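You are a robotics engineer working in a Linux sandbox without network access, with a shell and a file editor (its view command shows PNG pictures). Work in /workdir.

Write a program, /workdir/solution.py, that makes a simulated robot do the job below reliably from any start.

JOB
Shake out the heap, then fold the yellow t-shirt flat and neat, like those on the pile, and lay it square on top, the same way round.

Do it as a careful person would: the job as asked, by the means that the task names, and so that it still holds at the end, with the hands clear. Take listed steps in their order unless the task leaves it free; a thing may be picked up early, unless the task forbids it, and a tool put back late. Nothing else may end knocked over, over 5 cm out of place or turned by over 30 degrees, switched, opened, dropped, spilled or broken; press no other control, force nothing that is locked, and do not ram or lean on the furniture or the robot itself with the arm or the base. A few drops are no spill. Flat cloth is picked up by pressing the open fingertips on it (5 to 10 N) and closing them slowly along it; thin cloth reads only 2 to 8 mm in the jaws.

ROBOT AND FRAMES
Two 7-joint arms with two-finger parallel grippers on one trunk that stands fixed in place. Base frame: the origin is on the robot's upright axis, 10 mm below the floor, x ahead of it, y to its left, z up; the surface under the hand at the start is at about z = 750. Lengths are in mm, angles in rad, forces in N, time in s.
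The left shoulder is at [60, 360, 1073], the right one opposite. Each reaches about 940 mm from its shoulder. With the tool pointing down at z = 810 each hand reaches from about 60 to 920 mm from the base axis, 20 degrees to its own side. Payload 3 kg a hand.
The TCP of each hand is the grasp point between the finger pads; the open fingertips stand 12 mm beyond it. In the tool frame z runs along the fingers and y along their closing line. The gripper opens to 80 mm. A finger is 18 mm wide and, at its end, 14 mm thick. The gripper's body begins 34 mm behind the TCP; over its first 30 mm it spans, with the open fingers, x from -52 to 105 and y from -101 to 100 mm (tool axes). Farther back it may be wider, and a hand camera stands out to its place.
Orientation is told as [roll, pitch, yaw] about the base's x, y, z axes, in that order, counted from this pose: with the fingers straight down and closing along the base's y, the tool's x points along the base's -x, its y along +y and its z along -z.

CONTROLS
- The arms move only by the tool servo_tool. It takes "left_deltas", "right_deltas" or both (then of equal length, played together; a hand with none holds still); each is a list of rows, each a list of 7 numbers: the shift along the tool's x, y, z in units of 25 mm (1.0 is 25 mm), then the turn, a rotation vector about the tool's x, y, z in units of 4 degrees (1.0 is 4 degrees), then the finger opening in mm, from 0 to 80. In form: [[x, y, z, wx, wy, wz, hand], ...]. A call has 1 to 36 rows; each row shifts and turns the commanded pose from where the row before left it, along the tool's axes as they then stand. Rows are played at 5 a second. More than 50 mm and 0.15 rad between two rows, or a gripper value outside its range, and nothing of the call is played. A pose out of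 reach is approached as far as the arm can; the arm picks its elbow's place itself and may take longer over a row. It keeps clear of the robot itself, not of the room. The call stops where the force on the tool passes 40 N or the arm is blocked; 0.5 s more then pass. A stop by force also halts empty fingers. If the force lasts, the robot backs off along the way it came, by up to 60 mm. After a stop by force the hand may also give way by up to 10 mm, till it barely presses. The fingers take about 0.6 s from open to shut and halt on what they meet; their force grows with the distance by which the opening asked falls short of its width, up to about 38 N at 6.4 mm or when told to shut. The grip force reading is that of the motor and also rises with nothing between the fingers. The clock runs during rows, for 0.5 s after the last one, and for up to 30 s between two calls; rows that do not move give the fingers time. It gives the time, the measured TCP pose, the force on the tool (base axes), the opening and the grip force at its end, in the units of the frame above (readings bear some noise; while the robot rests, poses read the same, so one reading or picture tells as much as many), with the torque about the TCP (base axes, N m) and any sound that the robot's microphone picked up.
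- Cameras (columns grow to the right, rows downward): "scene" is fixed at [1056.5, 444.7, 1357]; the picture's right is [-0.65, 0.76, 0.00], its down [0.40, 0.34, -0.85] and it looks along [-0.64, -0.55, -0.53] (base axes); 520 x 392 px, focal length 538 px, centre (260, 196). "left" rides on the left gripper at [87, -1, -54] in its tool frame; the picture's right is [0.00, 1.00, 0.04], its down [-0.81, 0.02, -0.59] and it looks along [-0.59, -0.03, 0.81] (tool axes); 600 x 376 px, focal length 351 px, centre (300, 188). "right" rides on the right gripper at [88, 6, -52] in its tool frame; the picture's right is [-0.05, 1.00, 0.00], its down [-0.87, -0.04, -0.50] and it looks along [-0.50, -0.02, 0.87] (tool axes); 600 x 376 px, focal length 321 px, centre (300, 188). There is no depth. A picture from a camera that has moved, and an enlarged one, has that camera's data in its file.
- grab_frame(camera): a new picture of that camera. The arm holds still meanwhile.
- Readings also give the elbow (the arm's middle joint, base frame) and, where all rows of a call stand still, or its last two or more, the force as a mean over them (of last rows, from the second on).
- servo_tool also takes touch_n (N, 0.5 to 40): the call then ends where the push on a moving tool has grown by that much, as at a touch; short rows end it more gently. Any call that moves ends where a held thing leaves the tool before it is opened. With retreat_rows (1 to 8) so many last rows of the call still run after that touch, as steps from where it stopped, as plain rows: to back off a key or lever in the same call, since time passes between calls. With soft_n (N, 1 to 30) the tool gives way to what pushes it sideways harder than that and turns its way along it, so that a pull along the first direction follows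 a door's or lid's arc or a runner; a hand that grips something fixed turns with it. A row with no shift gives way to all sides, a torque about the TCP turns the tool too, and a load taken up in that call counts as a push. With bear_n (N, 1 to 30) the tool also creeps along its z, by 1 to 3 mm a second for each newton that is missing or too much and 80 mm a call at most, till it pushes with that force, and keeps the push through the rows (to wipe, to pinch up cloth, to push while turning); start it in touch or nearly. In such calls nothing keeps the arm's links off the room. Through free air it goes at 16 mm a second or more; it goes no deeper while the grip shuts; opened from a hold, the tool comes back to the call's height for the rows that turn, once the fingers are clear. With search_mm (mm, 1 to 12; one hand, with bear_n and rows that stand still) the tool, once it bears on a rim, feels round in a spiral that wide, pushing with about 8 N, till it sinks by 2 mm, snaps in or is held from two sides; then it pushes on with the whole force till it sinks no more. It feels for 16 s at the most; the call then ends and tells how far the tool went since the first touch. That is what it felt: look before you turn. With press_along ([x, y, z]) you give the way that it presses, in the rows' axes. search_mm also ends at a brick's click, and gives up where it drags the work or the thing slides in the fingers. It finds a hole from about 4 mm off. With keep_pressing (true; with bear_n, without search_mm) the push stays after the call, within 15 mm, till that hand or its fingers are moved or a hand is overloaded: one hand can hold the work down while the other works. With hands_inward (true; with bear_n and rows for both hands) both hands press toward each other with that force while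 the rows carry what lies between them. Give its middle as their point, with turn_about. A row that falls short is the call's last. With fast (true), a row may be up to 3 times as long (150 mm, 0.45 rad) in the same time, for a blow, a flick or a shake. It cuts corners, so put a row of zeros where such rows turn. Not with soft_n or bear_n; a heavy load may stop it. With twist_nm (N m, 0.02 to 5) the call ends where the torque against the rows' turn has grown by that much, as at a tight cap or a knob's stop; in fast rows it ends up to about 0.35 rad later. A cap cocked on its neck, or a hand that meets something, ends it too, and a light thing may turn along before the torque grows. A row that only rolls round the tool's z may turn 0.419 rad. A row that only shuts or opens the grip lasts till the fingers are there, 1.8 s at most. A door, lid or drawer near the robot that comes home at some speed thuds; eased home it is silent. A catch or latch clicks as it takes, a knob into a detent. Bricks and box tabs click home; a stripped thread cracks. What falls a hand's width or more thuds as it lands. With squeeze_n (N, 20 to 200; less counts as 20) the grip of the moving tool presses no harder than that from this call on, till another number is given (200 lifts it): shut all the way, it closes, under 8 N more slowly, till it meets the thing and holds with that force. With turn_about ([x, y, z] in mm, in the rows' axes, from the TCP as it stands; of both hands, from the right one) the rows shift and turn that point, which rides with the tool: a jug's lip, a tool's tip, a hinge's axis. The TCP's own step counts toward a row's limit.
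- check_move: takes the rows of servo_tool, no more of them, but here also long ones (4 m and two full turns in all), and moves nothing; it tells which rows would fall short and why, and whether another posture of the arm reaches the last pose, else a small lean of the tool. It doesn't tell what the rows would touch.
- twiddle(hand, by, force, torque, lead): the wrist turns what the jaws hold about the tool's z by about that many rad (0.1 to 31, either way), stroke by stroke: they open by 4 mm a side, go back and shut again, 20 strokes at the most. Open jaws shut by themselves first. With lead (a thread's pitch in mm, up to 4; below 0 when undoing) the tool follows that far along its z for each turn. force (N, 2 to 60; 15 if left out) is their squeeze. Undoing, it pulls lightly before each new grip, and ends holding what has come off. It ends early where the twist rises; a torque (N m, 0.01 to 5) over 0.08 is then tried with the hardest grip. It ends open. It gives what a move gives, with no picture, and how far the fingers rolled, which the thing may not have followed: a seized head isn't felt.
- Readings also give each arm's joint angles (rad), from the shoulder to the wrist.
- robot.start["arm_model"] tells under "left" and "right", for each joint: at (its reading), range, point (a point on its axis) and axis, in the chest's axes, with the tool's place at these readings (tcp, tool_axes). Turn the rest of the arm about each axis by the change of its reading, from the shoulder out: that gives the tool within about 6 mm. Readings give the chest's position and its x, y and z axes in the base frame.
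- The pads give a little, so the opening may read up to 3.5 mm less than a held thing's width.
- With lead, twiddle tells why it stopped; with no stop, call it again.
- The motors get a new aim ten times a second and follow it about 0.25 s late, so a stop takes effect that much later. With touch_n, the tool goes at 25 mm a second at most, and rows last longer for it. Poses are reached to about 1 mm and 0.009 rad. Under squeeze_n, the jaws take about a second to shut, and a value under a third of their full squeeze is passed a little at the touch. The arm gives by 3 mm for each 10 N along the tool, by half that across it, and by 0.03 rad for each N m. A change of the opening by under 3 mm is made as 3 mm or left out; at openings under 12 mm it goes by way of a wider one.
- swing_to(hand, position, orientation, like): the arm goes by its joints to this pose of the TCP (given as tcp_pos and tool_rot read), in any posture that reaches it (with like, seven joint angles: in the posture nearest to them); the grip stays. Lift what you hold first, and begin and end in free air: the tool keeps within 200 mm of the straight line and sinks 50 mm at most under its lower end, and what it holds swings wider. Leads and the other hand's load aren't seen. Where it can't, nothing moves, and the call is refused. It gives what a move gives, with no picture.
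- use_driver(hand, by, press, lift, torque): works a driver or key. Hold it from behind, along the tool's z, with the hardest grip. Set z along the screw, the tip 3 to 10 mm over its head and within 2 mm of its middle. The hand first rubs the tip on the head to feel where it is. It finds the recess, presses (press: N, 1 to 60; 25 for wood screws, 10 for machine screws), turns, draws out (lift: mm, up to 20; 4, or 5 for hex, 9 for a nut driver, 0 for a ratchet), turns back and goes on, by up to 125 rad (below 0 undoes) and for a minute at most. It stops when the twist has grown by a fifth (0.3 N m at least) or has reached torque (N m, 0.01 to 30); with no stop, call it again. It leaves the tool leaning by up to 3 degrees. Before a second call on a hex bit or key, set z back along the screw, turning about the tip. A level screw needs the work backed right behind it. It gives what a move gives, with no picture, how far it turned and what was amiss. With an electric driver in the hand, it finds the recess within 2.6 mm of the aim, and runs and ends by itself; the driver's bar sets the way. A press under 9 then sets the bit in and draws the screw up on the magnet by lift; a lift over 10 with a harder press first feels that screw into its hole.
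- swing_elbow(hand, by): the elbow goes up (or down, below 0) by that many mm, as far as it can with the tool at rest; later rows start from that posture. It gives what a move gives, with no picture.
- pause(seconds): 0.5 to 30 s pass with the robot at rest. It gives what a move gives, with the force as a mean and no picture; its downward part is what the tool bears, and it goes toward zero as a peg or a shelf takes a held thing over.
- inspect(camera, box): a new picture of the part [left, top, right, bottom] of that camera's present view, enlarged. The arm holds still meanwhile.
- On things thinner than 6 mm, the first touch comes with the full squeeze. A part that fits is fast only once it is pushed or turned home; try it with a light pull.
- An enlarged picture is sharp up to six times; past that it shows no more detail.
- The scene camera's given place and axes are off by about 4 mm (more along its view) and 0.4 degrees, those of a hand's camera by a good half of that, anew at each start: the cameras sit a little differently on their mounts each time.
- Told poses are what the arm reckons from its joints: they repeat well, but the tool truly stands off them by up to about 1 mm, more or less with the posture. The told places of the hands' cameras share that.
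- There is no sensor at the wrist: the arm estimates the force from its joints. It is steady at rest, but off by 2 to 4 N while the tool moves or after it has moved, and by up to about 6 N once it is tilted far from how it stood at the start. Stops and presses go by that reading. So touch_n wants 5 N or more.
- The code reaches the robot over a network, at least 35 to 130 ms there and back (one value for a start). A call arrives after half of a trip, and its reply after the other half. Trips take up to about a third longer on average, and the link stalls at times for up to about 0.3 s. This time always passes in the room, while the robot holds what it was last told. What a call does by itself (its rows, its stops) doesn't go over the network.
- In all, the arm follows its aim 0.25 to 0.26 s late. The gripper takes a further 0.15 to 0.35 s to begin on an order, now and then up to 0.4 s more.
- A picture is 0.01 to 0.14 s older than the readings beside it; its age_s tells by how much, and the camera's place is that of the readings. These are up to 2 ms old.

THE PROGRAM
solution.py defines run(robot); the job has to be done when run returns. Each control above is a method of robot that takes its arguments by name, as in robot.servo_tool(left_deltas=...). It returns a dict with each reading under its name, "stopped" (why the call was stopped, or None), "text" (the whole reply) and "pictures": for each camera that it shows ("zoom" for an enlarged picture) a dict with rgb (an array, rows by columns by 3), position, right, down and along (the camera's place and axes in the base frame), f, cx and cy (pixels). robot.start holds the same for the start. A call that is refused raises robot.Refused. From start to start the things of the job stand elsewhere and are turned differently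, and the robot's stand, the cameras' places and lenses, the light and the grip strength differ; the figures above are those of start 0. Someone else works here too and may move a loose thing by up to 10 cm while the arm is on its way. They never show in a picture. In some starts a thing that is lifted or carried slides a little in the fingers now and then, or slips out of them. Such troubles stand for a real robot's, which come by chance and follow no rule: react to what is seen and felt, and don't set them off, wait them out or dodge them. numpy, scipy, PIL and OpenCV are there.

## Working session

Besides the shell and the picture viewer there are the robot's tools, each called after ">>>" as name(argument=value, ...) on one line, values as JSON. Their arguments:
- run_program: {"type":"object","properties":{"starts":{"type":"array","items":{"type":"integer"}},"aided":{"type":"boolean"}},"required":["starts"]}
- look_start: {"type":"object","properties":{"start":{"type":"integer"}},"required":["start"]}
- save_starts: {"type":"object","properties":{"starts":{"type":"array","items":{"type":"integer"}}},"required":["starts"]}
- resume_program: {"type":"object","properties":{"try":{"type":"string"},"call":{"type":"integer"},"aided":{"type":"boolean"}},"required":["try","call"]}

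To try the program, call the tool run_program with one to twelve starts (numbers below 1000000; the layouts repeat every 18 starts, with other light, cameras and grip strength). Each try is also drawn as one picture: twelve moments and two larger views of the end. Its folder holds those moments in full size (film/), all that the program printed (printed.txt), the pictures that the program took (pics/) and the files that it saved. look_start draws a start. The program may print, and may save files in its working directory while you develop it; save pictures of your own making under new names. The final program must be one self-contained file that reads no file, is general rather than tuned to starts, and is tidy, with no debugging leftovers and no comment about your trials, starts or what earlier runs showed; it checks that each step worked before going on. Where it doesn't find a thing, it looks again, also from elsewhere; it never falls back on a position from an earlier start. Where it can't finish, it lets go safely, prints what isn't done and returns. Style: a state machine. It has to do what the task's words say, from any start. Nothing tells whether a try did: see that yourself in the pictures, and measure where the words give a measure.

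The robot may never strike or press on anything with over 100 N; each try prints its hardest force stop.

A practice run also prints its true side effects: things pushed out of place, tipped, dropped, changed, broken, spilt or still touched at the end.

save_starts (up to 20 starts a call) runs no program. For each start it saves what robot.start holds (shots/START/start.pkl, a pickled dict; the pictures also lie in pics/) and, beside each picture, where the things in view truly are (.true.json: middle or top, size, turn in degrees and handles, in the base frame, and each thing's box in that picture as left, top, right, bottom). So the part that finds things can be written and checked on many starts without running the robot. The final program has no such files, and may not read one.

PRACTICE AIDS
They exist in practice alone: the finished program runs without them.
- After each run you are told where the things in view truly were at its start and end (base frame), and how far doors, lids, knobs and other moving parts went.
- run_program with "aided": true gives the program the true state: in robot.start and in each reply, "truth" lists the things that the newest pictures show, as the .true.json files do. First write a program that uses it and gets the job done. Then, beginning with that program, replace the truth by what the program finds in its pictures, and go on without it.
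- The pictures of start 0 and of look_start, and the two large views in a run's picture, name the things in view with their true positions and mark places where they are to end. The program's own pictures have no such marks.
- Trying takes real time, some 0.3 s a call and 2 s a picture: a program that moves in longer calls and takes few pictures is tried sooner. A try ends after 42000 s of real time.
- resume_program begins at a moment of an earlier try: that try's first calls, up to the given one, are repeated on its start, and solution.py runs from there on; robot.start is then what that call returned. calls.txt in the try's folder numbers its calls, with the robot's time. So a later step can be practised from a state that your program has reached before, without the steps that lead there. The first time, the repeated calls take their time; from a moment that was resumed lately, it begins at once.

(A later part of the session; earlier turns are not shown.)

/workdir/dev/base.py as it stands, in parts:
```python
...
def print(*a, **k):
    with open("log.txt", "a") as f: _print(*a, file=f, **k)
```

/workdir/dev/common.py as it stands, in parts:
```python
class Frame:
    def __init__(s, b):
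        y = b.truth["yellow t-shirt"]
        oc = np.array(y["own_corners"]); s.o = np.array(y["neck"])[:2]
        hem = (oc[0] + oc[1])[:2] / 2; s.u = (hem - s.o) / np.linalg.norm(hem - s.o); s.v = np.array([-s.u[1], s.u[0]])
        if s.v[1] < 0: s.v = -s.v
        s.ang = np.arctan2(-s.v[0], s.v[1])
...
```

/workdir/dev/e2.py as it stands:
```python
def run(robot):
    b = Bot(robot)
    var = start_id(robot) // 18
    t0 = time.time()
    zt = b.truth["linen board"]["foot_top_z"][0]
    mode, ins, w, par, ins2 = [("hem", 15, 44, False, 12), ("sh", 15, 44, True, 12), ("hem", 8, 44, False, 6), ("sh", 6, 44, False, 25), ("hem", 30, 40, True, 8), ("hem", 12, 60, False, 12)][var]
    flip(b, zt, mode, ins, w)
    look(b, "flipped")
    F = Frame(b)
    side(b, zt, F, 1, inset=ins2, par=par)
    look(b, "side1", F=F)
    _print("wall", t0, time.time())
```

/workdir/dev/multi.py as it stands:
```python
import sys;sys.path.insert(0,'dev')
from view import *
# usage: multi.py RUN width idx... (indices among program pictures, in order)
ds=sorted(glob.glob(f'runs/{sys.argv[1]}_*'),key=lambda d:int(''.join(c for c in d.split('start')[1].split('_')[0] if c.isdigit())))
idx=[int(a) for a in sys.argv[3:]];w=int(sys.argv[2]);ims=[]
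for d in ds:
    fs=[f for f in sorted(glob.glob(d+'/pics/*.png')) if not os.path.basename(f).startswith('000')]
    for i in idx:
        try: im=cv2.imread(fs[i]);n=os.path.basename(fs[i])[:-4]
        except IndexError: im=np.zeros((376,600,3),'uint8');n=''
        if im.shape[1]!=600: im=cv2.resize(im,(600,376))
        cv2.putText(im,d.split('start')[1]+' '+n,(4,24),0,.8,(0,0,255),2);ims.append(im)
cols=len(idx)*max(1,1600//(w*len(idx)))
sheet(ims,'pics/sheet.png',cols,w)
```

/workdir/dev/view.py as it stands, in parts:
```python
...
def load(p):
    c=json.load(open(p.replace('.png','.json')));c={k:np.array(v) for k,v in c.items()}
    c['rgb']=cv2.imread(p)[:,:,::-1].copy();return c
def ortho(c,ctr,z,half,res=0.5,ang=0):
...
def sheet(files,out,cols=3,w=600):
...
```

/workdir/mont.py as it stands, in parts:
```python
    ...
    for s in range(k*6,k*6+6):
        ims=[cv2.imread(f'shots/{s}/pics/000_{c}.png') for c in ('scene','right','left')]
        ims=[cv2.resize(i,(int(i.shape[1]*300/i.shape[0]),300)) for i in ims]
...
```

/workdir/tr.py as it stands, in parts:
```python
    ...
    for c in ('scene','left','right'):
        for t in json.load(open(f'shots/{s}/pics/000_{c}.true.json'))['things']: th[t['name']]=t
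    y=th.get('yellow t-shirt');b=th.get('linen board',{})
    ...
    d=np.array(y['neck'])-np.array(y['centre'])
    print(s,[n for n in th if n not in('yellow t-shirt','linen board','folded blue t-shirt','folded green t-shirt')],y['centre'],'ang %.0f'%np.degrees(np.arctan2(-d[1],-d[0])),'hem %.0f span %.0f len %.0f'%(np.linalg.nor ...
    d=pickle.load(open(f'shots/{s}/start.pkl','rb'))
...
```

>>> run_program(starts=[11,29,47,65,83,101,119,137,155,173,191,209], aided=true)

```text
start 11: the program ran to its end; ended at 111 s after 56 calls; force stops 0; side effects: none; picture: runs/008_start11/film.png
truly, at the start (base frame, mm): yellow t-shirt middle [512.0, -13.0, 745.0], its own corners (two of the hem, then the upper outer ends) [[683.0, -162.0, 745.0], [704.0, 107.0, 748.0], [441.0, 202.0, 746.0], [408.0, -215.0, 746.0]], the middle of its top edge [352.0, 0.0, 745.0], 100% lying open; folded blue t-shirt middle [501.0, 416.0, 780.0]; folded green t-shirt middle [494.0, 411.0, 761.0]; linen board middle [495.0, 412.0, 747.0], turned 80.0 degrees
truly, at the end (base frame, mm): yellow t-shirt middle [559.0, 389.0, 803.0], its own corners (two of the hem, then the upper outer ends) [[490.0, 413.0, 794.0], [483.0, 426.0, 791.0], [547.0, 388.0, 818.0], [543.0, 413.0, 816.0]], the middle of its top edge [483.0, 427.0, 831.0], 26% lying open; folded blue t-shirt middle [502.0, 417.0, 779.0]; folded green t-shirt middle [495.0, 411.0, 760.0]; linen board middle [495.0, 412.0, 747.0], turned 80.0 degrees; thread stand base middle [452.0, -52.0, 597.0], turned 131.0 degrees
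wall 132 775

start 29: the program ran to its end; ended at 114 s after 56 calls; force stops 0; side effects: none; picture: runs/008_start29/film.png
truly, at the start (base frame, mm): yellow t-shirt middle [512.0, -13.0, 745.0], its own corners (two of the hem, then the upper outer ends) [[683.0, -162.0, 745.0], [704.0, 107.0, 748.0], [441.0, 202.0, 746.0], [408.0, -215.0, 746.0]], the middle of its top edge [352.0, 0.0, 745.0], 100% lying open; folded blue t-shirt middle [501.0, 416.0, 780.0]; folded green t-shirt middle [494.0, 411.0, 761.0]; linen board middle [495.0, 412.0, 747.0], turned 80.0 degrees
truly, at the end (base frame, mm): yellow t-shirt middle [509.0, 414.0, 803.0], its own corners (two of the hem, then the upper outer ends) [[411.0, 396.0, 811.0], [433.0, 449.0, 809.0], [492.0, 379.0, 807.0], [516.0, 464.0, 798.0]], the middle of its top edge [436.0, 430.0, 811.0], 26% lying open; folded blue t-shirt middle [499.0, 417.0, 778.0]; folded green t-shirt middle [493.0, 411.0, 760.0]; linen board middle [495.0, 412.0, 747.0], turned 80.0 degrees; thread stand base middle [452.0, -52.0, 597.0], turned 131.0 degrees
wall 127 848

start 47: the program crashed; ended at 47 s after 26 calls; force stops 0; side effects: none; picture: runs/008_start47/film.png
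truly, at the start (base frame, mm): yellow t-shirt middle [512.0, -13.0, 745.0], its own corners (two of the hem, then the upper outer ends) [[683.0, -162.0, 745.0], [704.0, 107.0, 748.0], [441.0, 202.0, 746.0], [408.0, -215.0, 746.0]], the middle of its top edge [352.0, 0.0, 745.0], 100% lying open; folded blue t-shirt middle [501.0, 416.0, 780.0]; folded green t-shirt middle [494.0, 411.0, 761.0]; linen board middle [495.0, 412.0, 747.0], turned 80.0 degrees
truly, at the end (base frame, mm): yellow t-shirt middle [552.0, -27.0, 748.0], its own corners (two of the hem, then the upper outer ends) [[360.0, -116.0, 746.0], [388.0, 47.0, 761.0], [631.0, -42.0, 761.0], [614.0, -219.0, 753.0]], the middle of its top edge [709.0, -24.0, 745.0], 79% lying open; linen board middle [495.0, 412.0, 747.0], turned 80.0 degrees
Traceback (most recent call last):
  File "solution.py", line 235, in run
    side(b, F, -1, bite)
    ~~~~^^^^^^^^^^^^^^^^
  File "solution.py", line 173, in side
    b.play(pa, tag="fold")
    ~~~~~~^^^^^^^^^^^^^^^^
  File "solution.py", line 52, in play
    rep = s.note(s.r.servo_tool(**{h + "_deltas": rows[h][i:i + 36] for h in rows}, **kw))
                 ~~~~~~~~~~~~~~^^^^^^^^^^^^^^^^^^^^^^^^^^^^^^^^^^^^^^^^^^^^^^^^^^^^^^^^^^
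Refused: row 1 steps farther than a row can; nothing moved

start 65: the program ran to its end; ended at 100 s after 56 calls; force stops 0; side effects: none; picture: runs/008_start65/film.png
truly, at the start (base frame, mm): yellow t-shirt middle [512.0, -13.0, 745.0], its own corners (two of the hem, then the upper outer ends) [[683.0, -162.0, 745.0], [704.0, 107.0, 748.0], [441.0, 202.0, 746.0], [408.0, -215.0, 746.0]], the middle of its top edge [352.0, 0.0, 745.0], 100% lying open; folded blue t-shirt middle [501.0, 416.0, 780.0]; folded green t-shirt middle [494.0, 411.0, 761.0]; linen board middle [495.0, 412.0, 747.0], turned 80.0 degrees
truly, at the end (base frame, mm): yellow t-shirt middle [477.0, -8.0, 757.0], its own corners (two of the hem, then the upper outer ends) [[379.0, -46.0, 763.0], [393.0, 45.0, 759.0], [458.0, -26.0, 751.0], [498.0, -23.0, 748.0]], the middle of its top edge [403.0, -13.0, 749.0], 32% lying open; folded blue t-shirt middle [501.0, 416.0, 780.0]; folded green t-shirt middle [494.0, 411.0, 761.0]; linen board middle [495.0, 412.0, 747.0], turned 80.0 degrees
wall 109 670

start 83: the program ran to its end; ended at 102 s after 56 calls; force stops 0; side effects: none; picture: runs/008_start83/film.png
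truly, at the start (base frame, mm): yellow t-shirt middle [512.0, -13.0, 745.0], its own corners (two of the hem, then the upper outer ends) [[683.0, -161.0, 745.0], [704.0, 107.0, 748.0], [441.0, 202.0, 746.0], [408.0, -214.0, 746.0]], the middle of its top edge [352.0, 0.0, 745.0], 100% lying open; folded blue t-shirt middle [501.0, 416.0, 780.0]; folded green t-shirt middle [494.0, 411.0, 761.0]; linen board middle [495.0, 412.0, 747.0], turned 80.0 degrees
truly, at the end (base frame, mm): yellow t-shirt middle [473.0, -20.0, 754.0], its own corners (two of the hem, then the upper outer ends) [[379.0, -133.0, 745.0], [403.0, 36.0, 755.0], [465.0, 12.0, 748.0], [541.0, -76.0, 764.0]], the middle of its top edge [383.0, 8.0, 752.0], 38% lying open; folded blue t-shirt middle [501.0, 416.0, 780.0]; folded green t-shirt middle [494.0, 411.0, 761.0]; linen board middle [495.0, 412.0, 747.0], turned 80.0 degrees
wall 109 638

start 101: the program ran to its end; ended at 97 s after 56 calls; force stops 0; side effects: none; picture: runs/008_start101/film.png
truly, at the start (base frame, mm): yellow t-shirt middle [512.0, -13.0, 745.0], its own corners (two of the hem, then the upper outer ends) [[683.0, -161.0, 745.0], [704.0, 107.0, 748.0], [441.0, 202.0, 746.0], [408.0, -214.0, 746.0]], the middle of its top edge [352.0, 0.0, 745.0], 100% lying open; folded blue t-shirt middle [501.0, 416.0, 780.0]; folded green t-shirt middle [494.0, 411.0, 761.0]; linen board middle [495.0, 412.0, 747.0], turned 80.0 degrees
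truly, at the end (base frame, mm): yellow t-shirt middle [473.0, -5.0, 754.0], its own corners (two of the hem, then the upper outer ends) [[373.0, -107.0, 745.0], [406.0, 44.0, 758.0], [475.0, 109.0, 746.0], [537.0, -82.0, 757.0]], the middle of its top edge [420.0, 5.0, 760.0], 39% lying open; folded blue t-shirt middle [501.0, 416.0, 780.0]; folded green t-shirt middle [494.0, 411.0, 761.0]; linen board middle [495.0, 412.0, 747.0], turned 80.0 degrees
wall 133 632

start 119: the program ran to its end; ended at 110 s after 56 calls; force stops 0; side effects: none; picture: runs/008_start119/film.png
truly, at the start (base frame, mm): yellow t-shirt middle [512.0, -13.0, 745.0], its own corners (two of the hem, then the upper outer ends) [[683.0, -162.0, 745.0], [704.0, 107.0, 748.0], [441.0, 202.0, 746.0], [408.0, -215.0, 746.0]], the middle of its top edge [352.0, 0.0, 745.0], 100% lying open; folded blue t-shirt middle [501.0, 416.0, 780.0]; folded green t-shirt middle [494.0, 411.0, 761.0]; linen board middle [495.0, 412.0, 747.0], turned 80.0 degrees
truly, at the end (base frame, mm): yellow t-shirt middle [601.0, -21.0, 755.0], its own corners (two of the hem, then the upper outer ends) [[682.0, -88.0, 751.0], [686.0, 32.0, 758.0], [598.0, -49.0, 755.0], [606.0, 8.0, 766.0]], the middle of its top edge [689.0, -34.0, 745.0], 31% lying open; folded blue t-shirt middle [490.0, 418.0, 779.0]; folded green t-shirt middle [491.0, 412.0, 760.0]; linen board middle [495.0, 412.0, 747.0], turned 80.0 degrees
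wall 108 680

start 137: the program ran to its end; ended at 102 s after 56 calls; force stops 0; side effects: none; picture: runs/008_start137/film.png
truly, at the start (base frame, mm): yellow t-shirt middle [512.0, -13.0, 745.0], its own corners (two of the hem, then the upper outer ends) [[683.0, -162.0, 745.0], [704.0, 107.0, 748.0], [441.0, 202.0, 746.0], [408.0, -215.0, 746.0]], the middle of its top edge [352.0, 0.0, 745.0], 100% lying open; folded blue t-shirt middle [501.0, 416.0, 780.0]; folded green t-shirt middle [494.0, 411.0, 761.0]; linen board middle [495.0, 412.0, 747.0], turned 80.0 degrees
truly, at the end (base frame, mm): yellow t-shirt middle [599.0, -20.0, 755.0], its own corners (two of the hem, then the upper outer ends) [[687.0, -92.0, 750.0], [674.0, 28.0, 754.0], [588.0, 17.0, 760.0], [601.0, 1.0, 764.0]], the middle of its top edge [686.0, -35.0, 745.0], 31% lying open; folded blue t-shirt middle [490.0, 418.0, 779.0]; folded green t-shirt middle [491.0, 412.0, 760.0]; linen board middle [495.0, 412.0, 747.0], turned 80.0 degrees
wall 130 633

start 155: the program ran to its end; ended at 110 s after 56 calls; force stops 0; side effects: none; picture: runs/008_start155/film.png
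truly, at the start (base frame, mm): yellow t-shirt middle [512.0, -13.0, 745.0], its own corners (two of the hem, then the upper outer ends) [[683.0, -162.0, 745.0], [704.0, 107.0, 748.0], [441.0, 202.0, 746.0], [408.0, -215.0, 746.0]], the middle of its top edge [352.0, 0.0, 745.0], 100% lying open; folded blue t-shirt middle [501.0, 416.0, 780.0]; folded green t-shirt middle [494.0, 411.0, 761.0]; linen board middle [495.0, 412.0, 747.0], turned 80.0 degrees
truly, at the end (base frame, mm): yellow t-shirt middle [488.0, 427.0, 802.0], its own corners (two of the hem, then the upper outer ends) [[446.0, 385.0, 792.0], [482.0, 506.0, 761.0], [433.0, 441.0, 791.0], [510.0, 462.0, 793.0]], the middle of its top edge [406.0, 424.0, 779.0], 29% lying open; folded blue t-shirt middle [501.0, 417.0, 778.0]; folded green t-shirt middle [495.0, 411.0, 760.0]; linen board middle [495.0, 412.0, 747.0], turned 80.0 degrees
wall 133 845

start 173: the program crashed; ended at 53 s after 26 calls; force stops 0; side effects: none; picture: runs/008_start173/film.png
truly, at the start (base frame, mm): yellow t-shirt middle [512.0, -13.0, 745.0], its own corners (two of the hem, then the upper outer ends) [[683.0, -162.0, 745.0], [704.0, 107.0, 748.0], [441.0, 202.0, 746.0], [408.0, -215.0, 746.0]], the middle of its top edge [352.0, 0.0, 745.0], 100% lying open; folded blue t-shirt middle [501.0, 416.0, 780.0]; folded green t-shirt middle [494.0, 411.0, 761.0]; linen board middle [495.0, 412.0, 747.0], turned 80.0 degrees
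truly, at the end (base frame, mm): yellow t-shirt middle [542.0, -31.0, 749.0], its own corners (two of the hem, then the upper outer ends) [[356.0, -126.0, 745.0], [376.0, 40.0, 762.0], [615.0, 14.0, 759.0], [596.0, -168.0, 744.0]], the middle of its top edge [696.0, -24.0, 745.0], 76% lying open
Traceback (most recent call last):
  File "solution.py", line 235, in run
    side(b, F, -1, bite)
    ~~~~^^^^^^^^^^^^^^^^
  File "solution.py", line 173, in side
    b.play(pa, tag="fold")
    ~~~~~~^^^^^^^^^^^^^^^^
  File "solution.py", line 52, in play
    rep = s.note(s.r.servo_tool(**{h + "_deltas": rows[h][i:i + 36] for h in rows}, **kw))
                 ~~~~~~~~~~~~~~^^^^^^^^^^^^^^^^^^^^^^^^^^^^^^^^^^^^^^^^^^^^^^^^^^^^^^^^^^
Refused: row 1 steps farther than a row can; nothing moved

start 191: the program crashed; ended at 53 s after 26 calls; force stops 0; side effects: none; picture: runs/008_start191/film.png
truly, at the start (base frame, mm): yellow t-shirt middle [512.0, -13.0, 745.0], its own corners (two of the hem, then the upper outer ends) [[683.0, -162.0, 745.0], [704.0, 107.0, 748.0], [441.0, 202.0, 746.0], [408.0, -215.0, 746.0]], the middle of its top edge [352.0, 0.0, 745.0], 100% lying open; folded blue t-shirt middle [501.0, 416.0, 780.0]; folded green t-shirt middle [494.0, 411.0, 761.0]; linen board middle [495.0, 412.0, 747.0], turned 80.0 degrees
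truly, at the end (base frame, mm): yellow t-shirt middle [552.0, -37.0, 748.0], its own corners (two of the hem, then the upper outer ends) [[359.0, -122.0, 749.0], [384.0, 35.0, 762.0], [632.0, -53.0, 767.0], [614.0, -226.0, 753.0]], the middle of its top edge [710.0, -33.0, 745.0], 78% lying open
Traceback (most recent call last):
  File "solution.py", line 235, in run
    side(b, F, -1, bite)
    ~~~~^^^^^^^^^^^^^^^^
  File "solution.py", line 173, in side
    b.play(pa, tag="fold")
    ~~~~~~^^^^^^^^^^^^^^^^
  File "solution.py", line 52, in play
    rep = s.note(s.r.servo_tool(**{h + "_deltas": rows[h][i:i + 36] for h in rows}, **kw))
                 ~~~~~~~~~~~~~~^^^^^^^^^^^^^^^^^^^^^^^^^^^^^^^^^^^^^^^^^^^^^^^^^^^^^^^^^^
Refused: row 1 steps farther than a row can; nothing moved

start 209: the program crashed; ended at 42 s after 26 calls; force stops 0; side effects: none; picture: runs/008_start209/film.png
truly, at the start (base frame, mm): yellow t-shirt middle [512.0, -13.0, 745.0], its own corners (two of the hem, then the upper outer ends) [[683.0, -162.0, 745.0], [704.0, 107.0, 748.0], [441.0, 202.0, 746.0], [408.0, -215.0, 746.0]], the middle of its top edge [352.0, 0.0, 745.0], 100% lying open; folded blue t-shirt middle [501.0, 416.0, 780.0]; folded green t-shirt middle [494.0, 411.0, 761.0]; linen board middle [495.0, 412.0, 747.0], turned 80.0 degrees
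truly, at the end (base frame, mm): yellow t-shirt middle [550.0, -24.0, 748.0], its own corners (two of the hem, then the upper outer ends) [[360.0, -112.0, 748.0], [382.0, 53.0, 763.0], [622.0, -40.0, 767.0], [611.0, -211.0, 755.0]], the middle of its top edge [708.0, -19.0, 745.0], 77% lying open; folded green t-shirt middle [494.0, 411.0, 761.0]; linen board middle [495.0, 412.0, 747.0], turned 80.0 degrees
Traceback (most recent call last):
  File "solution.py", line 235, in run
    side(b, F, -1, bite)
    ~~~~^^^^^^^^^^^^^^^^
  File "solution.py", line 173, in side
    b.play(pa, tag="fold")
    ~~~~~~^^^^^^^^^^^^^^^^
  File "solution.py", line 52, in play
    rep = s.note(s.r.servo_tool(**{h + "_deltas": rows[h][i:i + 36] for h in rows}, **kw))
                 ~~~~~~~~~~~~~~^^^^^^^^^^^^^^^^^^^^^^^^^^^^^^^^^^^^^^^^^^^^^^^^^^^^^^^^^^
Refused: row 1 steps farther than a row can; nothing moved
```

```bash
cd /workdir; for s in 11 29 47 65 83 101 119 137 155 173 191 209; do echo == $s $(grep -E 'pinch' runs/008_start$s/log.txt | grep -oE 'real [0-9]+|o[0-9.]+ g[0-9]+' | tr '\n' ' '); grep -E 'stop=[^N]' runs/008_start$s/log.txt | cut -c1-140|head -2; done; python3 dev/multi.py 008 400 0 4
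```

```text
== 11 real 60 o3.0 g40 o2.4 g41 real 72 o3.0 g15 o2.2 g41 real 26 o2.7 g30 o1.9 g40 real 83 o3.0 g14 o2.7 g16 real 18 o2.4 g40
== 29 real 109 o2.8 g44 o3.6 g8 real 32 o2.2 g44 o2.4 g43 real 38 o3.0 g43 o2.2 g43 real 31 o3.0 g27 o2.0 g44 real 28 o4.4 g44
== 47 real 31 o2.9 g41 o2.5 g41 real 78 o3.4 g11 o2.3 g40 real 1 o0.0 g32 o0.0 g29
[22] lane rows 4 t=42.8 real 0.6 stop=stopped in row 1 (left hand): the arm was blocked (arm near the other arm); the commanded pose is now 
[24] down rows 15 t=44.4 real 0.6 stop=stopped in row 1 (left hand): the arm was blocked (arm near the other arm); the commanded pose is now
== 65 real 30 o3.0 g27 o2.7 g27 real 78 o2.7 g9 o2.1 g26 real 38 o2.1 g27 o1.5 g27 real 71 o2.7 g26 o2.4 g6 real 1 o0.0 g17
== 83 real 52 o2.4 g41 o3.2 g41 real 81 o5.1 g5 o2.4 g41 real 4 o0.0 g32 o0.0 g32 real 61 o3.2 g14 o2.2 g41 real 1 o0.0 g32
== 101 real 107 o3.4 g36 o4.0 g12 real 50 o4.3 g37 o2.8 g36 real 1 o0.0 g28 o0.0 g28 real 23 o2.5 g37 o2.2 g37 real 1 o0.0 g26
== 119 real 27 o3.4 g25 o2.9 g25 real 45 o3.1 g25 o2.2 g24 real 36 o3.1 g24 o2.4 g24 real 24 o3.8 g25 o3.4 g25 real 1 o0.0 g18
== 137 real 30 o2.9 g38 o2.7 g39 real 25 o2.6 g39 o3.1 g38 real 27 o2.6 g39 o2.7 g39 real 36 o3.2 g39 o4.4 g39 real 1 o0.0 g29
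== 155 real 88 o3.1 g41 o2.8 g42 real 47 o4.2 g42 o3.1 g42 real 24 o3.1 g42 o3.1 g41 real 27 o3.1 g42 o3.6 g42 real 27 o4.5 g42
== 173 real 104 o5.9 g4 o3.0 g27 real 46 o4.1 g28 o2.2 g28 real 1 o0.0 g22 o0.0 g22
== 191 real 32 o3.1 g26 o3.1 g27 real 74 o3.9 g3 o2.3 g26 real 1 o0.0 g21 o0.0 g21
[22] lane rows 4 t=49.8 real 0.6 stop=stopped in row 1 (left hand): the arm was blocked (arm near the other arm); the commanded pose is now 
[23] above rows 4 t=50.5 real 0.9 stop=stopped in row 1 (left hand): the arm was blocked (arm near the other arm); the commanded pose is now
== 209 real 28 o2.9 g32 o2.7 g31 real 23 o3.1 g32 o2.7 g31 real 1 o0.0 g25 o0.0 g24
[22] lane rows 4 t=38.1 real 0.6 stop=stopped in row 1 (left hand): the arm was blocked (arm near the other arm); the commanded pose is now 
[23] above rows 4 t=38.8 real 0.7 stop=stopped in row 1 (left hand): the arm was blocked (arm near the other arm); the commanded pose is now
```

View /workdir/pics/sheet.png

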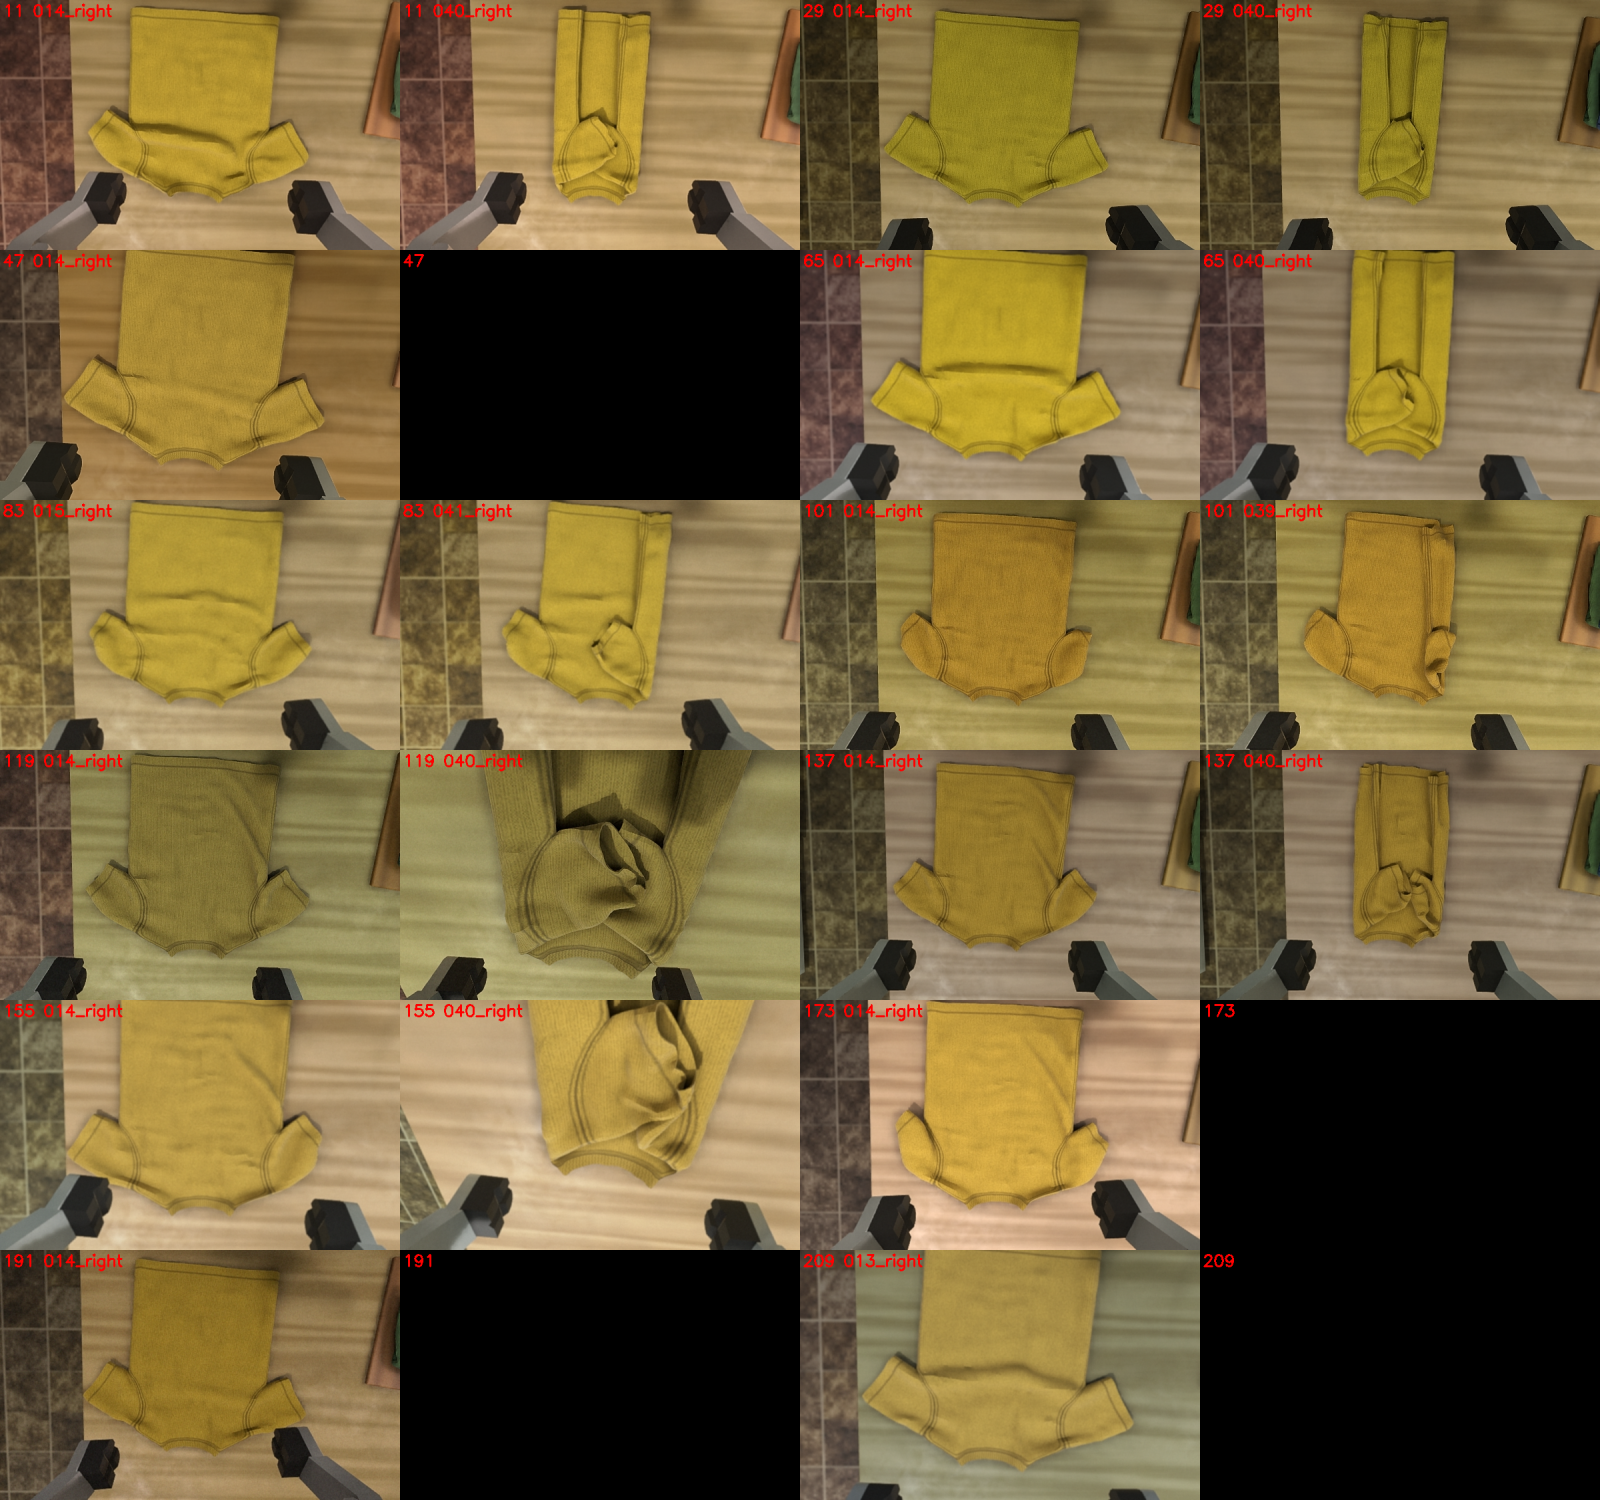

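```bash
cd /workdir; sed -i 's/^idx=/import os\nif os.environ.get("S"): ds=[d for d in ds if d.split("start")[1] in os.environ["S"].split()]\nidx=/' dev/multi.py; S="11 29 65 119 137 155" python3 dev/multi.py 008 320 -6 -5 -3 -2 -1; grep -E "##|pinch|down" runs/008_start29/log.txt | cut -c1-250; grep -E "pinch|SHORT" runs/008_start173/log.txt | cut -c1-170
```

```text
[3] down rows 3 t=4.9 real 7.7 stop=None | l [395.3, 105.2, 758.4] F[0.9, -0.5, 1.1] o44.0 g0.3 | r [379.0, -111.0, 758.3] F[-1.2, 0.8, 1.9] o44.0 g0.0
[4] pinch rows 5 t=11.2 real 109.7 stop=None | l [395.7, 104.3, 757.6] F[-1.4, 0.9, 7.3] o2.8 g44.2 | r [379.7, -110.1, 757.5] F[-1.0, -0.6, 7.1] o3.6 g8.4
## flipped neck [710.0, -25.0, 748.0] [0, 0, 748.0] ang -4.2 own [[338, -133, 746.0], [337, 133, 749.0], [71, 202, 753.0], [70, -205, 752.0]] corners [[71, 202, 753.0], [337, 133, 749.0], [338, -133, 746.0], [70, -205, 752.0]] top 759.0 c [157, 0, 74
[14] down rows 3 t=33.8 real 13.4 stop=None | l [640.2, 172.6, 758.0] F[-0.6, 0.1, 2.0] o32.8 g0.0 | r [400.6, 125.0, 758.0] F[-1.0, 1.3, 1.8] o34.0 g0.1
[15] pinch rows 5 t=36.4 real 32.2 stop=None | l [640.6, 172.1, 757.8] F[-0.8, -0.7, 7.7] o2.2 g44.2 | r [401.3, 124.1, 757.7] F[-1.8, 0.2, 7.2] o2.4 g43.8
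## side1 neck [706.0, -16.0, 745.0] [5, 9, 745.0] ang -4.2 own [[347, -115, 747.0], [332, 43, 765.0], [81, -27, 761.0], [82, -195, 752.0]] corners [[11, 82, 757.0], [338, 91, 747.0], [347, -115, 747.0], [82, -195, 752.0]] top 765.0 c [163, -12, 748.0
[24] down rows 3 t=54.1 real 5.2 stop=None | r [601.6, -202.4, 758.2] F[-0.9, 0.3, 1.0] o34.0 g0.1 | l [373.9, -111.2, 757.9] F[-0.7, 0.3, 1.8] o33.2 g0.0
[25] pinch rows 5 t=57.5 real 38.2 stop=None | r [601.8, -202.0, 757.7] F[-2.5, 1.7, 6.0] o3.0 g43.8 | l [374.3, -111.4, 757.6] F[1.2, 1.7, 7.2] o2.2 g43.9
## side2 neck [703.0, -31.0, 745.0] [2, -15, 745.0] ang -4.2 own [[338, -50, 757.0], [330, 17, 765.0], [81, -46, 760.0], [89, 35, 769.0]] corners [[8, 59, 756.0], [338, 65, 747.0], [341, -88, 750.0], [3, -76, 748.0]] top 771.0 c [161, -10, 751.0] {'l
[34] down rows 3 t=78.7 real 7.1 stop=None | l [701.9, 26.2, 761.8] F[-0.2, 1.4, 1.1] o36.2 g0.1 | r [693.8, -86.5, 761.6] F[-0.7, 0.8, 2.3] o38.2 g0.1
[35] pinch rows 5 t=81.3 real 31.9 stop=None | l [701.0, 23.1, 761.0] F[-1.3, 1.9, 8.0] o3.0 g27.7 | r [694.3, -84.5, 761.5] F[-1.2, 1.6, 7.4] o2.0 g44.0
## half neck [396.0, -9.0, 759.0] [308, 0, 759.0] ang -4.2 own [[315, -42, 757.0], [310, 20, 760.0], [240, -36, 755.0], [233, 46, 753.0]] corners [[160, 71, 773.0], [322, 67, 747.0], [318, -82, 754.0], [159, -75, 751.0]] top 782.0 c [231, -1, 757.0] 
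[44] down rows 4 t=96.7 real 4.2 stop=None | l [402.1, -9.1, 764.5] F[0.4, 0.5, 1.4] o55.0 g0.0
[45] pinch rows 5 t=99.2 real 28.9 stop=None | l [404.1, -9.4, 760.3] F[1.7, 0.8, 8.9] o4.4 g44.9
## hang neck [411.0, -8.0, 799.0] [293, 2, 799.0] ang -4.2 own [[316, -32, 790.0], [294, 20, 800.0], [253, -37, 759.0], [247, 47, 753.0]] corners [[172, 69, 772.0], [326, 47, 779.0], [333, -62, 765.0], [173, -75, 759.0]] top 815.0 c [242, -2, 762.0] 
## end neck [436.0, 430.0, 811.0] [-66, 3, 811.0] ang -4.2 own [[-85, -35, 811.0], [-73, 21, 809.0], [-2, -38, 807.0], [6, 50, 798.0]] corners [[82, 68, 815.0], [-83, 61, 791.0], [-89, -66, 793.0], [77, -76, 798.0]] top 834.0 c [8, -1, 803.0] {'lies_
[4] pinch rows 5 t=10.4 real 104.8 stop=None | l [396.6, 104.2, 757.5] F[0.5, -0.7, 6.6] o5.9 g4.7 | r [378.9, -109.8, 757.8] F[1.2, -0.3, 8.6] o3.0 g27.9
[15] pinch rows 5 t=35.7 real 46.2 stop=None | l [603.8, 132.1, 758.2] F[-1.1, -1.0, 7.0] o4.1 g28.4 | r [398.1, 115.5, 758.2] F[0.9, 0.1, 7.4] o2.2 g28.0
   SHORT left 45.8  0.04, 2.175, -0.04, 0.503, 0.442]
   SHORT right 41.9 -0.407, 0.518, 0.695]
   SHORT left 69.4 -0.407, 0.518, 0.695]
[25] pinch rows 5 t=53.4 real 1.6 stop=None | r [583.4, -159.8, 791.2] F[0.3, -0.5, 1.1] o0.0 g22.0 | l [374.1, -85.0, 805.1] F[0.1, 1.2, 1.2] o0.0 g22.0
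```

View /workdir/pics/sheet.png

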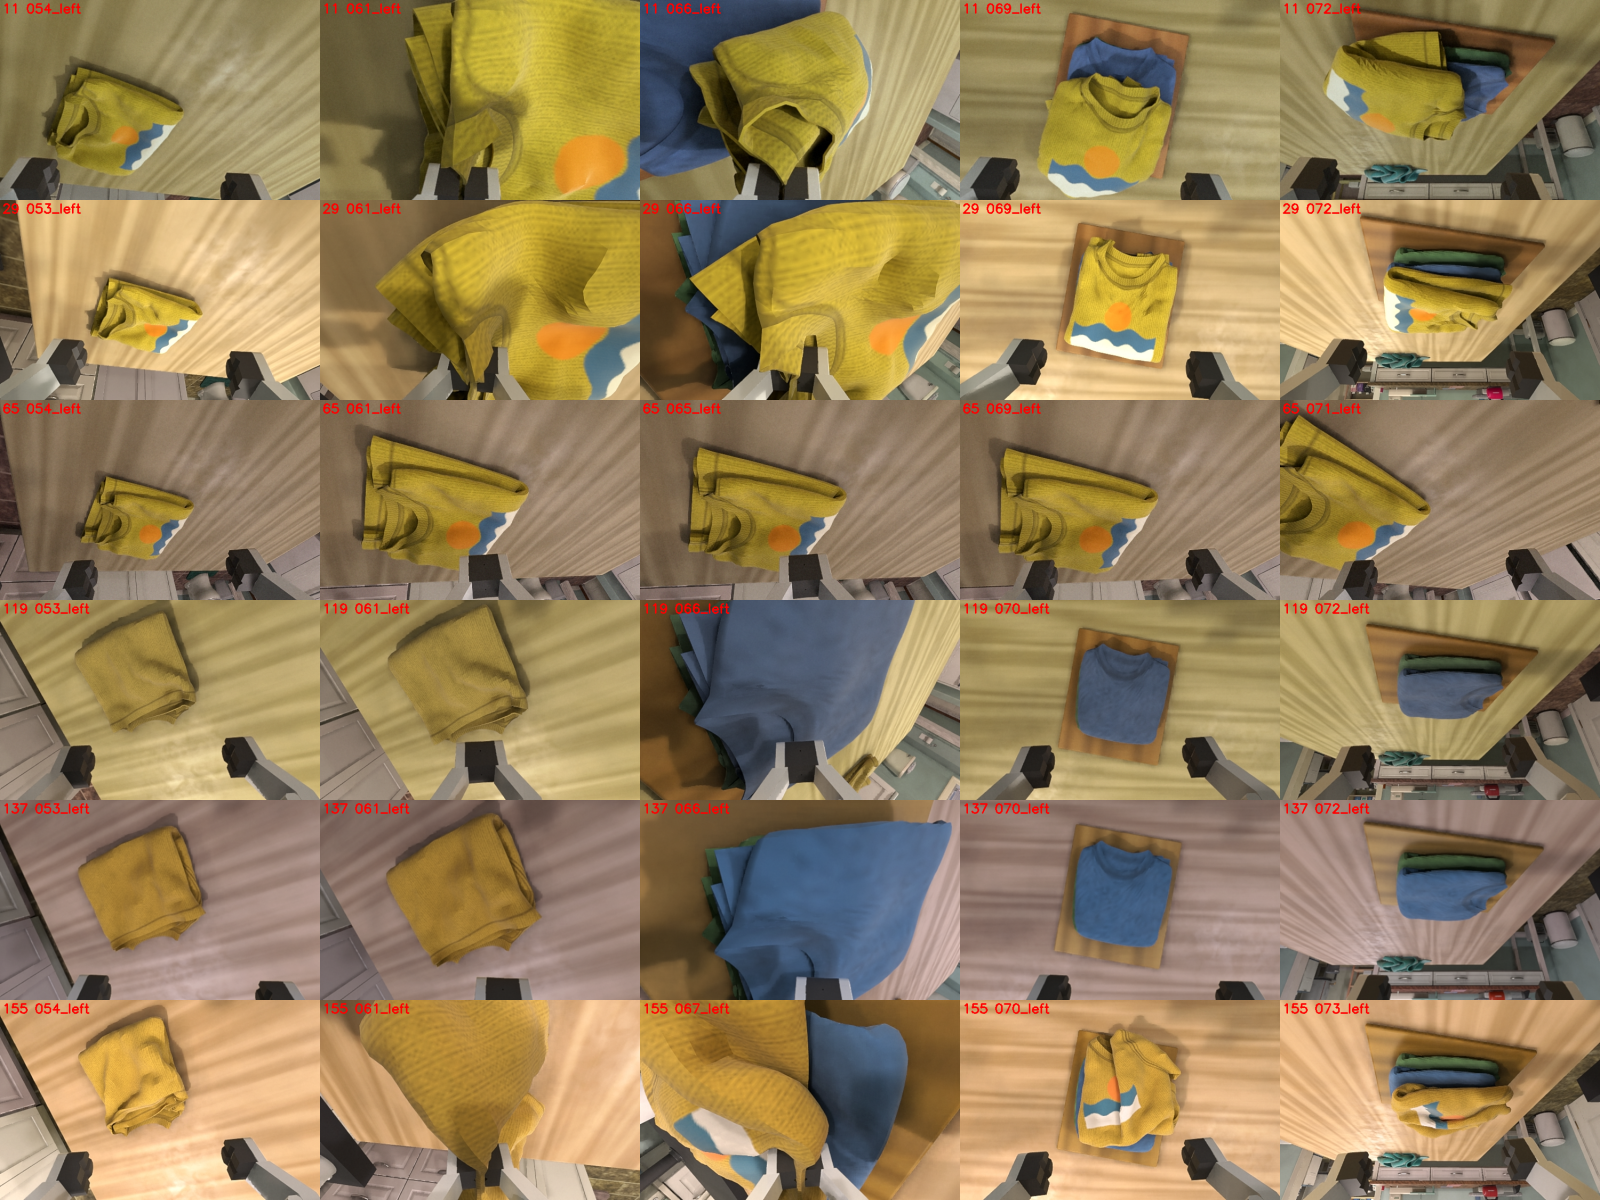

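```bash
cd /workdir; python3 -c "
import sys;sys.path.insert(0,'dev')
from view import *
f=lambda s,i:sorted(glob.glob(f'runs/008_start{s}/film/*.png'))[i]
sheet([f(47,-1),f(191,-1),f(209,-1),f(173,-1)]+[f(11,i) for i in range(3,11)],'pics/sheet.png',4,400)"; grep -A9 "^\[23\]" runs/008_start191/log.txt | cut -c1-200 | head -5;  grep -E "^\[(3[89]|4[0-9])\]|SHORT|elbow" runs/008_start65/log.txt | cut -c1-170 | head -24
```

```text
[23] above rows 4 t=50.5 real 0.9 stop=stopped in row 1 (left hand): the arm was blocked (arm near the other arm); the commanded pose is now the measured one | r [406.0, 5.7, 792.8] F[0.1, -1.3, 0.3] 
[24] down rows 16 t=51.2 real 0.6 stop=stopped in row 1 (left hand): the arm was blocked (arm near the other arm); the commanded pose is now the measured one | r [405.9, 5.7, 792.8] F[-0.6, -1.2, 0.1]
[25] pinch rows 5 t=53.2 real 1.7 stop=None | r [405.8, 6.1, 784.3] F[-0.3, 0.2, 1.2] o0.0 g21.5 | l [601.4, 66.5, 833.5] F[-1.9, -1.0, -0.1] o0.0 g21.1
   SHORT left 236.1  (row 1: the arm would meet the other arm; short by 38.0 mm and 0.0 rad)
   SHORT right 235.5  (row 1: the arm would meet the other arm; short by 38.0 mm and 0.0 rad)
   SHORT right 321.1 the arm would meet the other arm; short by 63.0 mm and 0.105 rad)
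   SHORT left 356.1 the arm would meet the other arm; short by 63.0 mm and 0.105 rad)
   SHORT left 279.4 , 0.668, 0.602]
right_elbow: [282.0, -229.0, 1273.1]
   SHORT right 225.4 , 0.668, 0.602]
right_elbow: [282.0, -229.0, 1273.1]
[38] release rows 5 t=83.9 real 22.7 stop=None | l [373.4, 51.2, 841.5] F[-0.8, 0.3, -0.3] o35.7 g0.0 | r [367.0, -62.2, 842.2] F[-1.3, -1.9, -2.2] o36.3 g0.0
[39] out rows 3 t=85.4 real 1.1 stop=None | l [373.5, 229.9, 912.8] F[-1.0, -0.8, -0.5] o35.7 g0.0 | r [367.5, -229.8, 914.4] F[-0.8, -2.9, -2.8] o36.3 g0.0
[40] look rows 7 t=87.2 real 1.4 stop=None | l [417.4, 160.0, 927.7] F[-1.8, 0.2, -0.4] o80.1 g0.0 | r [416.6, -303.7, 949.5] F[-2.7, -2.8, -1.8] o36.3 g0.0
   SHORT left 202.2 2.456, -2.876, -0.483, 1.833]
right_elbow: [124.0, -364.9, 1393.0]
   SHORT right 125.9 2.456, -2.876, -0.483, 1.833]
right_elbow: [124.0, -364.9, 1393.0]
[41] shot left t=None real 0.9
[42] park rows 3 t=88.0 real 0.6 stop=None | r [416.6, -303.6, 949.4] F[-2.6, -2.8, -1.9] o36.3 g0.1
   SHORT right 126.0 reach, approached as far as the arm can: row 1 (row 1: joint 1, 3, 5 at its end (1 is at the shoulder); short by 42.0 mm and 0.227 rad)
[43] above rows 3 t=89.2 real 0.8 stop=None | l [424.3, 151.0, 920.2] F[-1.1, -0.1, -0.2] o54.9 g0.0
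   SHORT left 246.4 3
right_elbow: [122.9, -365.0, 1393.0]
[44] down rows 14 t=90.0 real 0.6 stop=None | l [431.3, 142.7, 911.1] F[0.1, -1.1, -1.3] o54.9 g0.0
   SHORT left 257.5 .3
right_elbow: [122.9, -365.0, 1393.0]
```

View /workdir/pics/sheet.png

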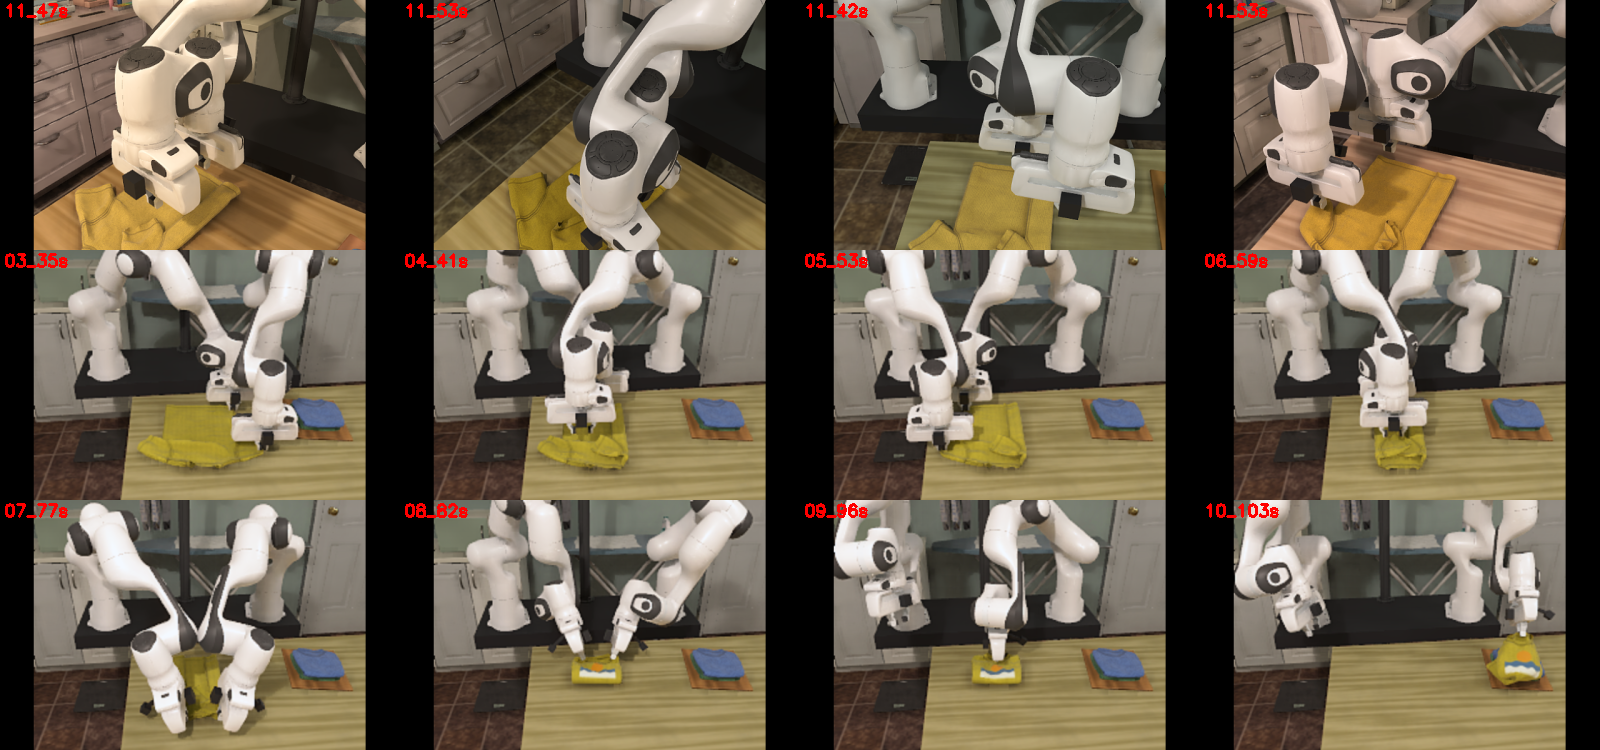

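```bash
cd /workdir; cat > dev/lay.py <<'E'
import sys;sys.path.insert(0,'dev')
from view import *
ims=[]
for s in range(18):
    th={}
    for c in ('scene','left','right'):
        for t in json.load(open(f'shots/{s}/pics/000_{c}.true.json'))['things']: th[t['name']]=t
    y=th['yellow t-shirt'];b=th['linen board'];oc=np.array(y['own_corners']);o=np.array(y['neck'][:2]);u=(oc[0]+oc[1])[:2]/2-o;u/=np.linalg.norm(u);v=np.array([-u[1],u[0]]);a=np.arctan2(u[1],u[0])
    bc=np.array(b['centre'][:2]);ya=np.radians(b['yaw']);e1=np.array([np.cos(ya),np.sin(ya)]);e2=np.array([-e1[1],e1[0]])
    cs=[bc+i*100*e1+j*120*e2-o for i in(-1,1) for j in(-1,1)];m=min(cs,key=lambda c:c@v)
    print(s,'neck',o,'ang %.0f'%np.degrees(a),'board s,t %.0f %.0f'%((bc-o)@u,(bc-o)@v),'relyaw %.0f'%(b['yaw']-np.degrees(a)-90),'near corner %.0f %.0f'%(m@u,m@v))
    acc=None
    for c in ('scene','left','right'):
        im=ortho(load(f'shots/{s}/pics/000_{c}.png'),o+u*200+v*80,b['foot_top_z'][0],400,3,a)
        acc=im if acc is None else np.where(im.sum(2,keepdims=True)>0,im,acc)
    cv2.putText(acc,str(s),(4,24),0,.8,(0,0,255),2);ims.append(acc)
sheet(ims,'pics/sheet.png',6,266)
E
python3 dev/lay.py
```

```text
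0 neck [446.  44.] ang -15 board s,t 80 378 relyaw -62 near corner 48 225
1 neck [522.  70.] ang -15 board s,t 104 451 relyaw -11 near corner 203 331
2 neck [524. -42.] ang 17 board s,t 220 385 relyaw 25 near corner 153 244
3 neck [402. -19.] ang 16 board s,t 214 368 relyaw 13 near corner 119 245
4 neck [481. -49.] ang 20 board s,t 141 370 relyaw -2 near corner 257 266
5 neck [460.  36.] ang -7 board s,t 151 359 relyaw -35 near corner 193 208
6 neck [527.  12.] ang -3 board s,t 89 395 relyaw -29 near corner 146 250
7 neck [490.  13.] ang -0 board s,t 175 423 relyaw -46 near corner 187 267
8 neck [504.  24.] ang 9 board s,t 138 350 relyaw 35 near corner 95 200
9 neck [499.  38.] ang -1 board s,t 59 388 relyaw 37 near corner 23 236
10 neck [435.  27.] ang -2 board s,t 176 445 relyaw -24 near corner 245 304
11 neck [352.   0.] ang -5 board s,t 109 422 relyaw -5 near corner 220 311
12 neck [415.  34.] ang 0 board s,t 161 370 relyaw -0 near corner 280 270
13 neck [382.  71.] ang -16 board s,t 100 396 relyaw 10 near corner -1 277
14 neck [352.  57.] ang -14 board s,t 122 426 relyaw 29 near corner 66 280
15 neck [372.  31.] ang -8 board s,t 207 330 relyaw 5 near corner 97 219
16 neck [405. -24.] ang 9 board s,t 188 420 relyaw -27 near corner 249 276
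17 neck [324.  36.] ang -1 board s,t 170 386 relyaw 47 near corner 161 230
```

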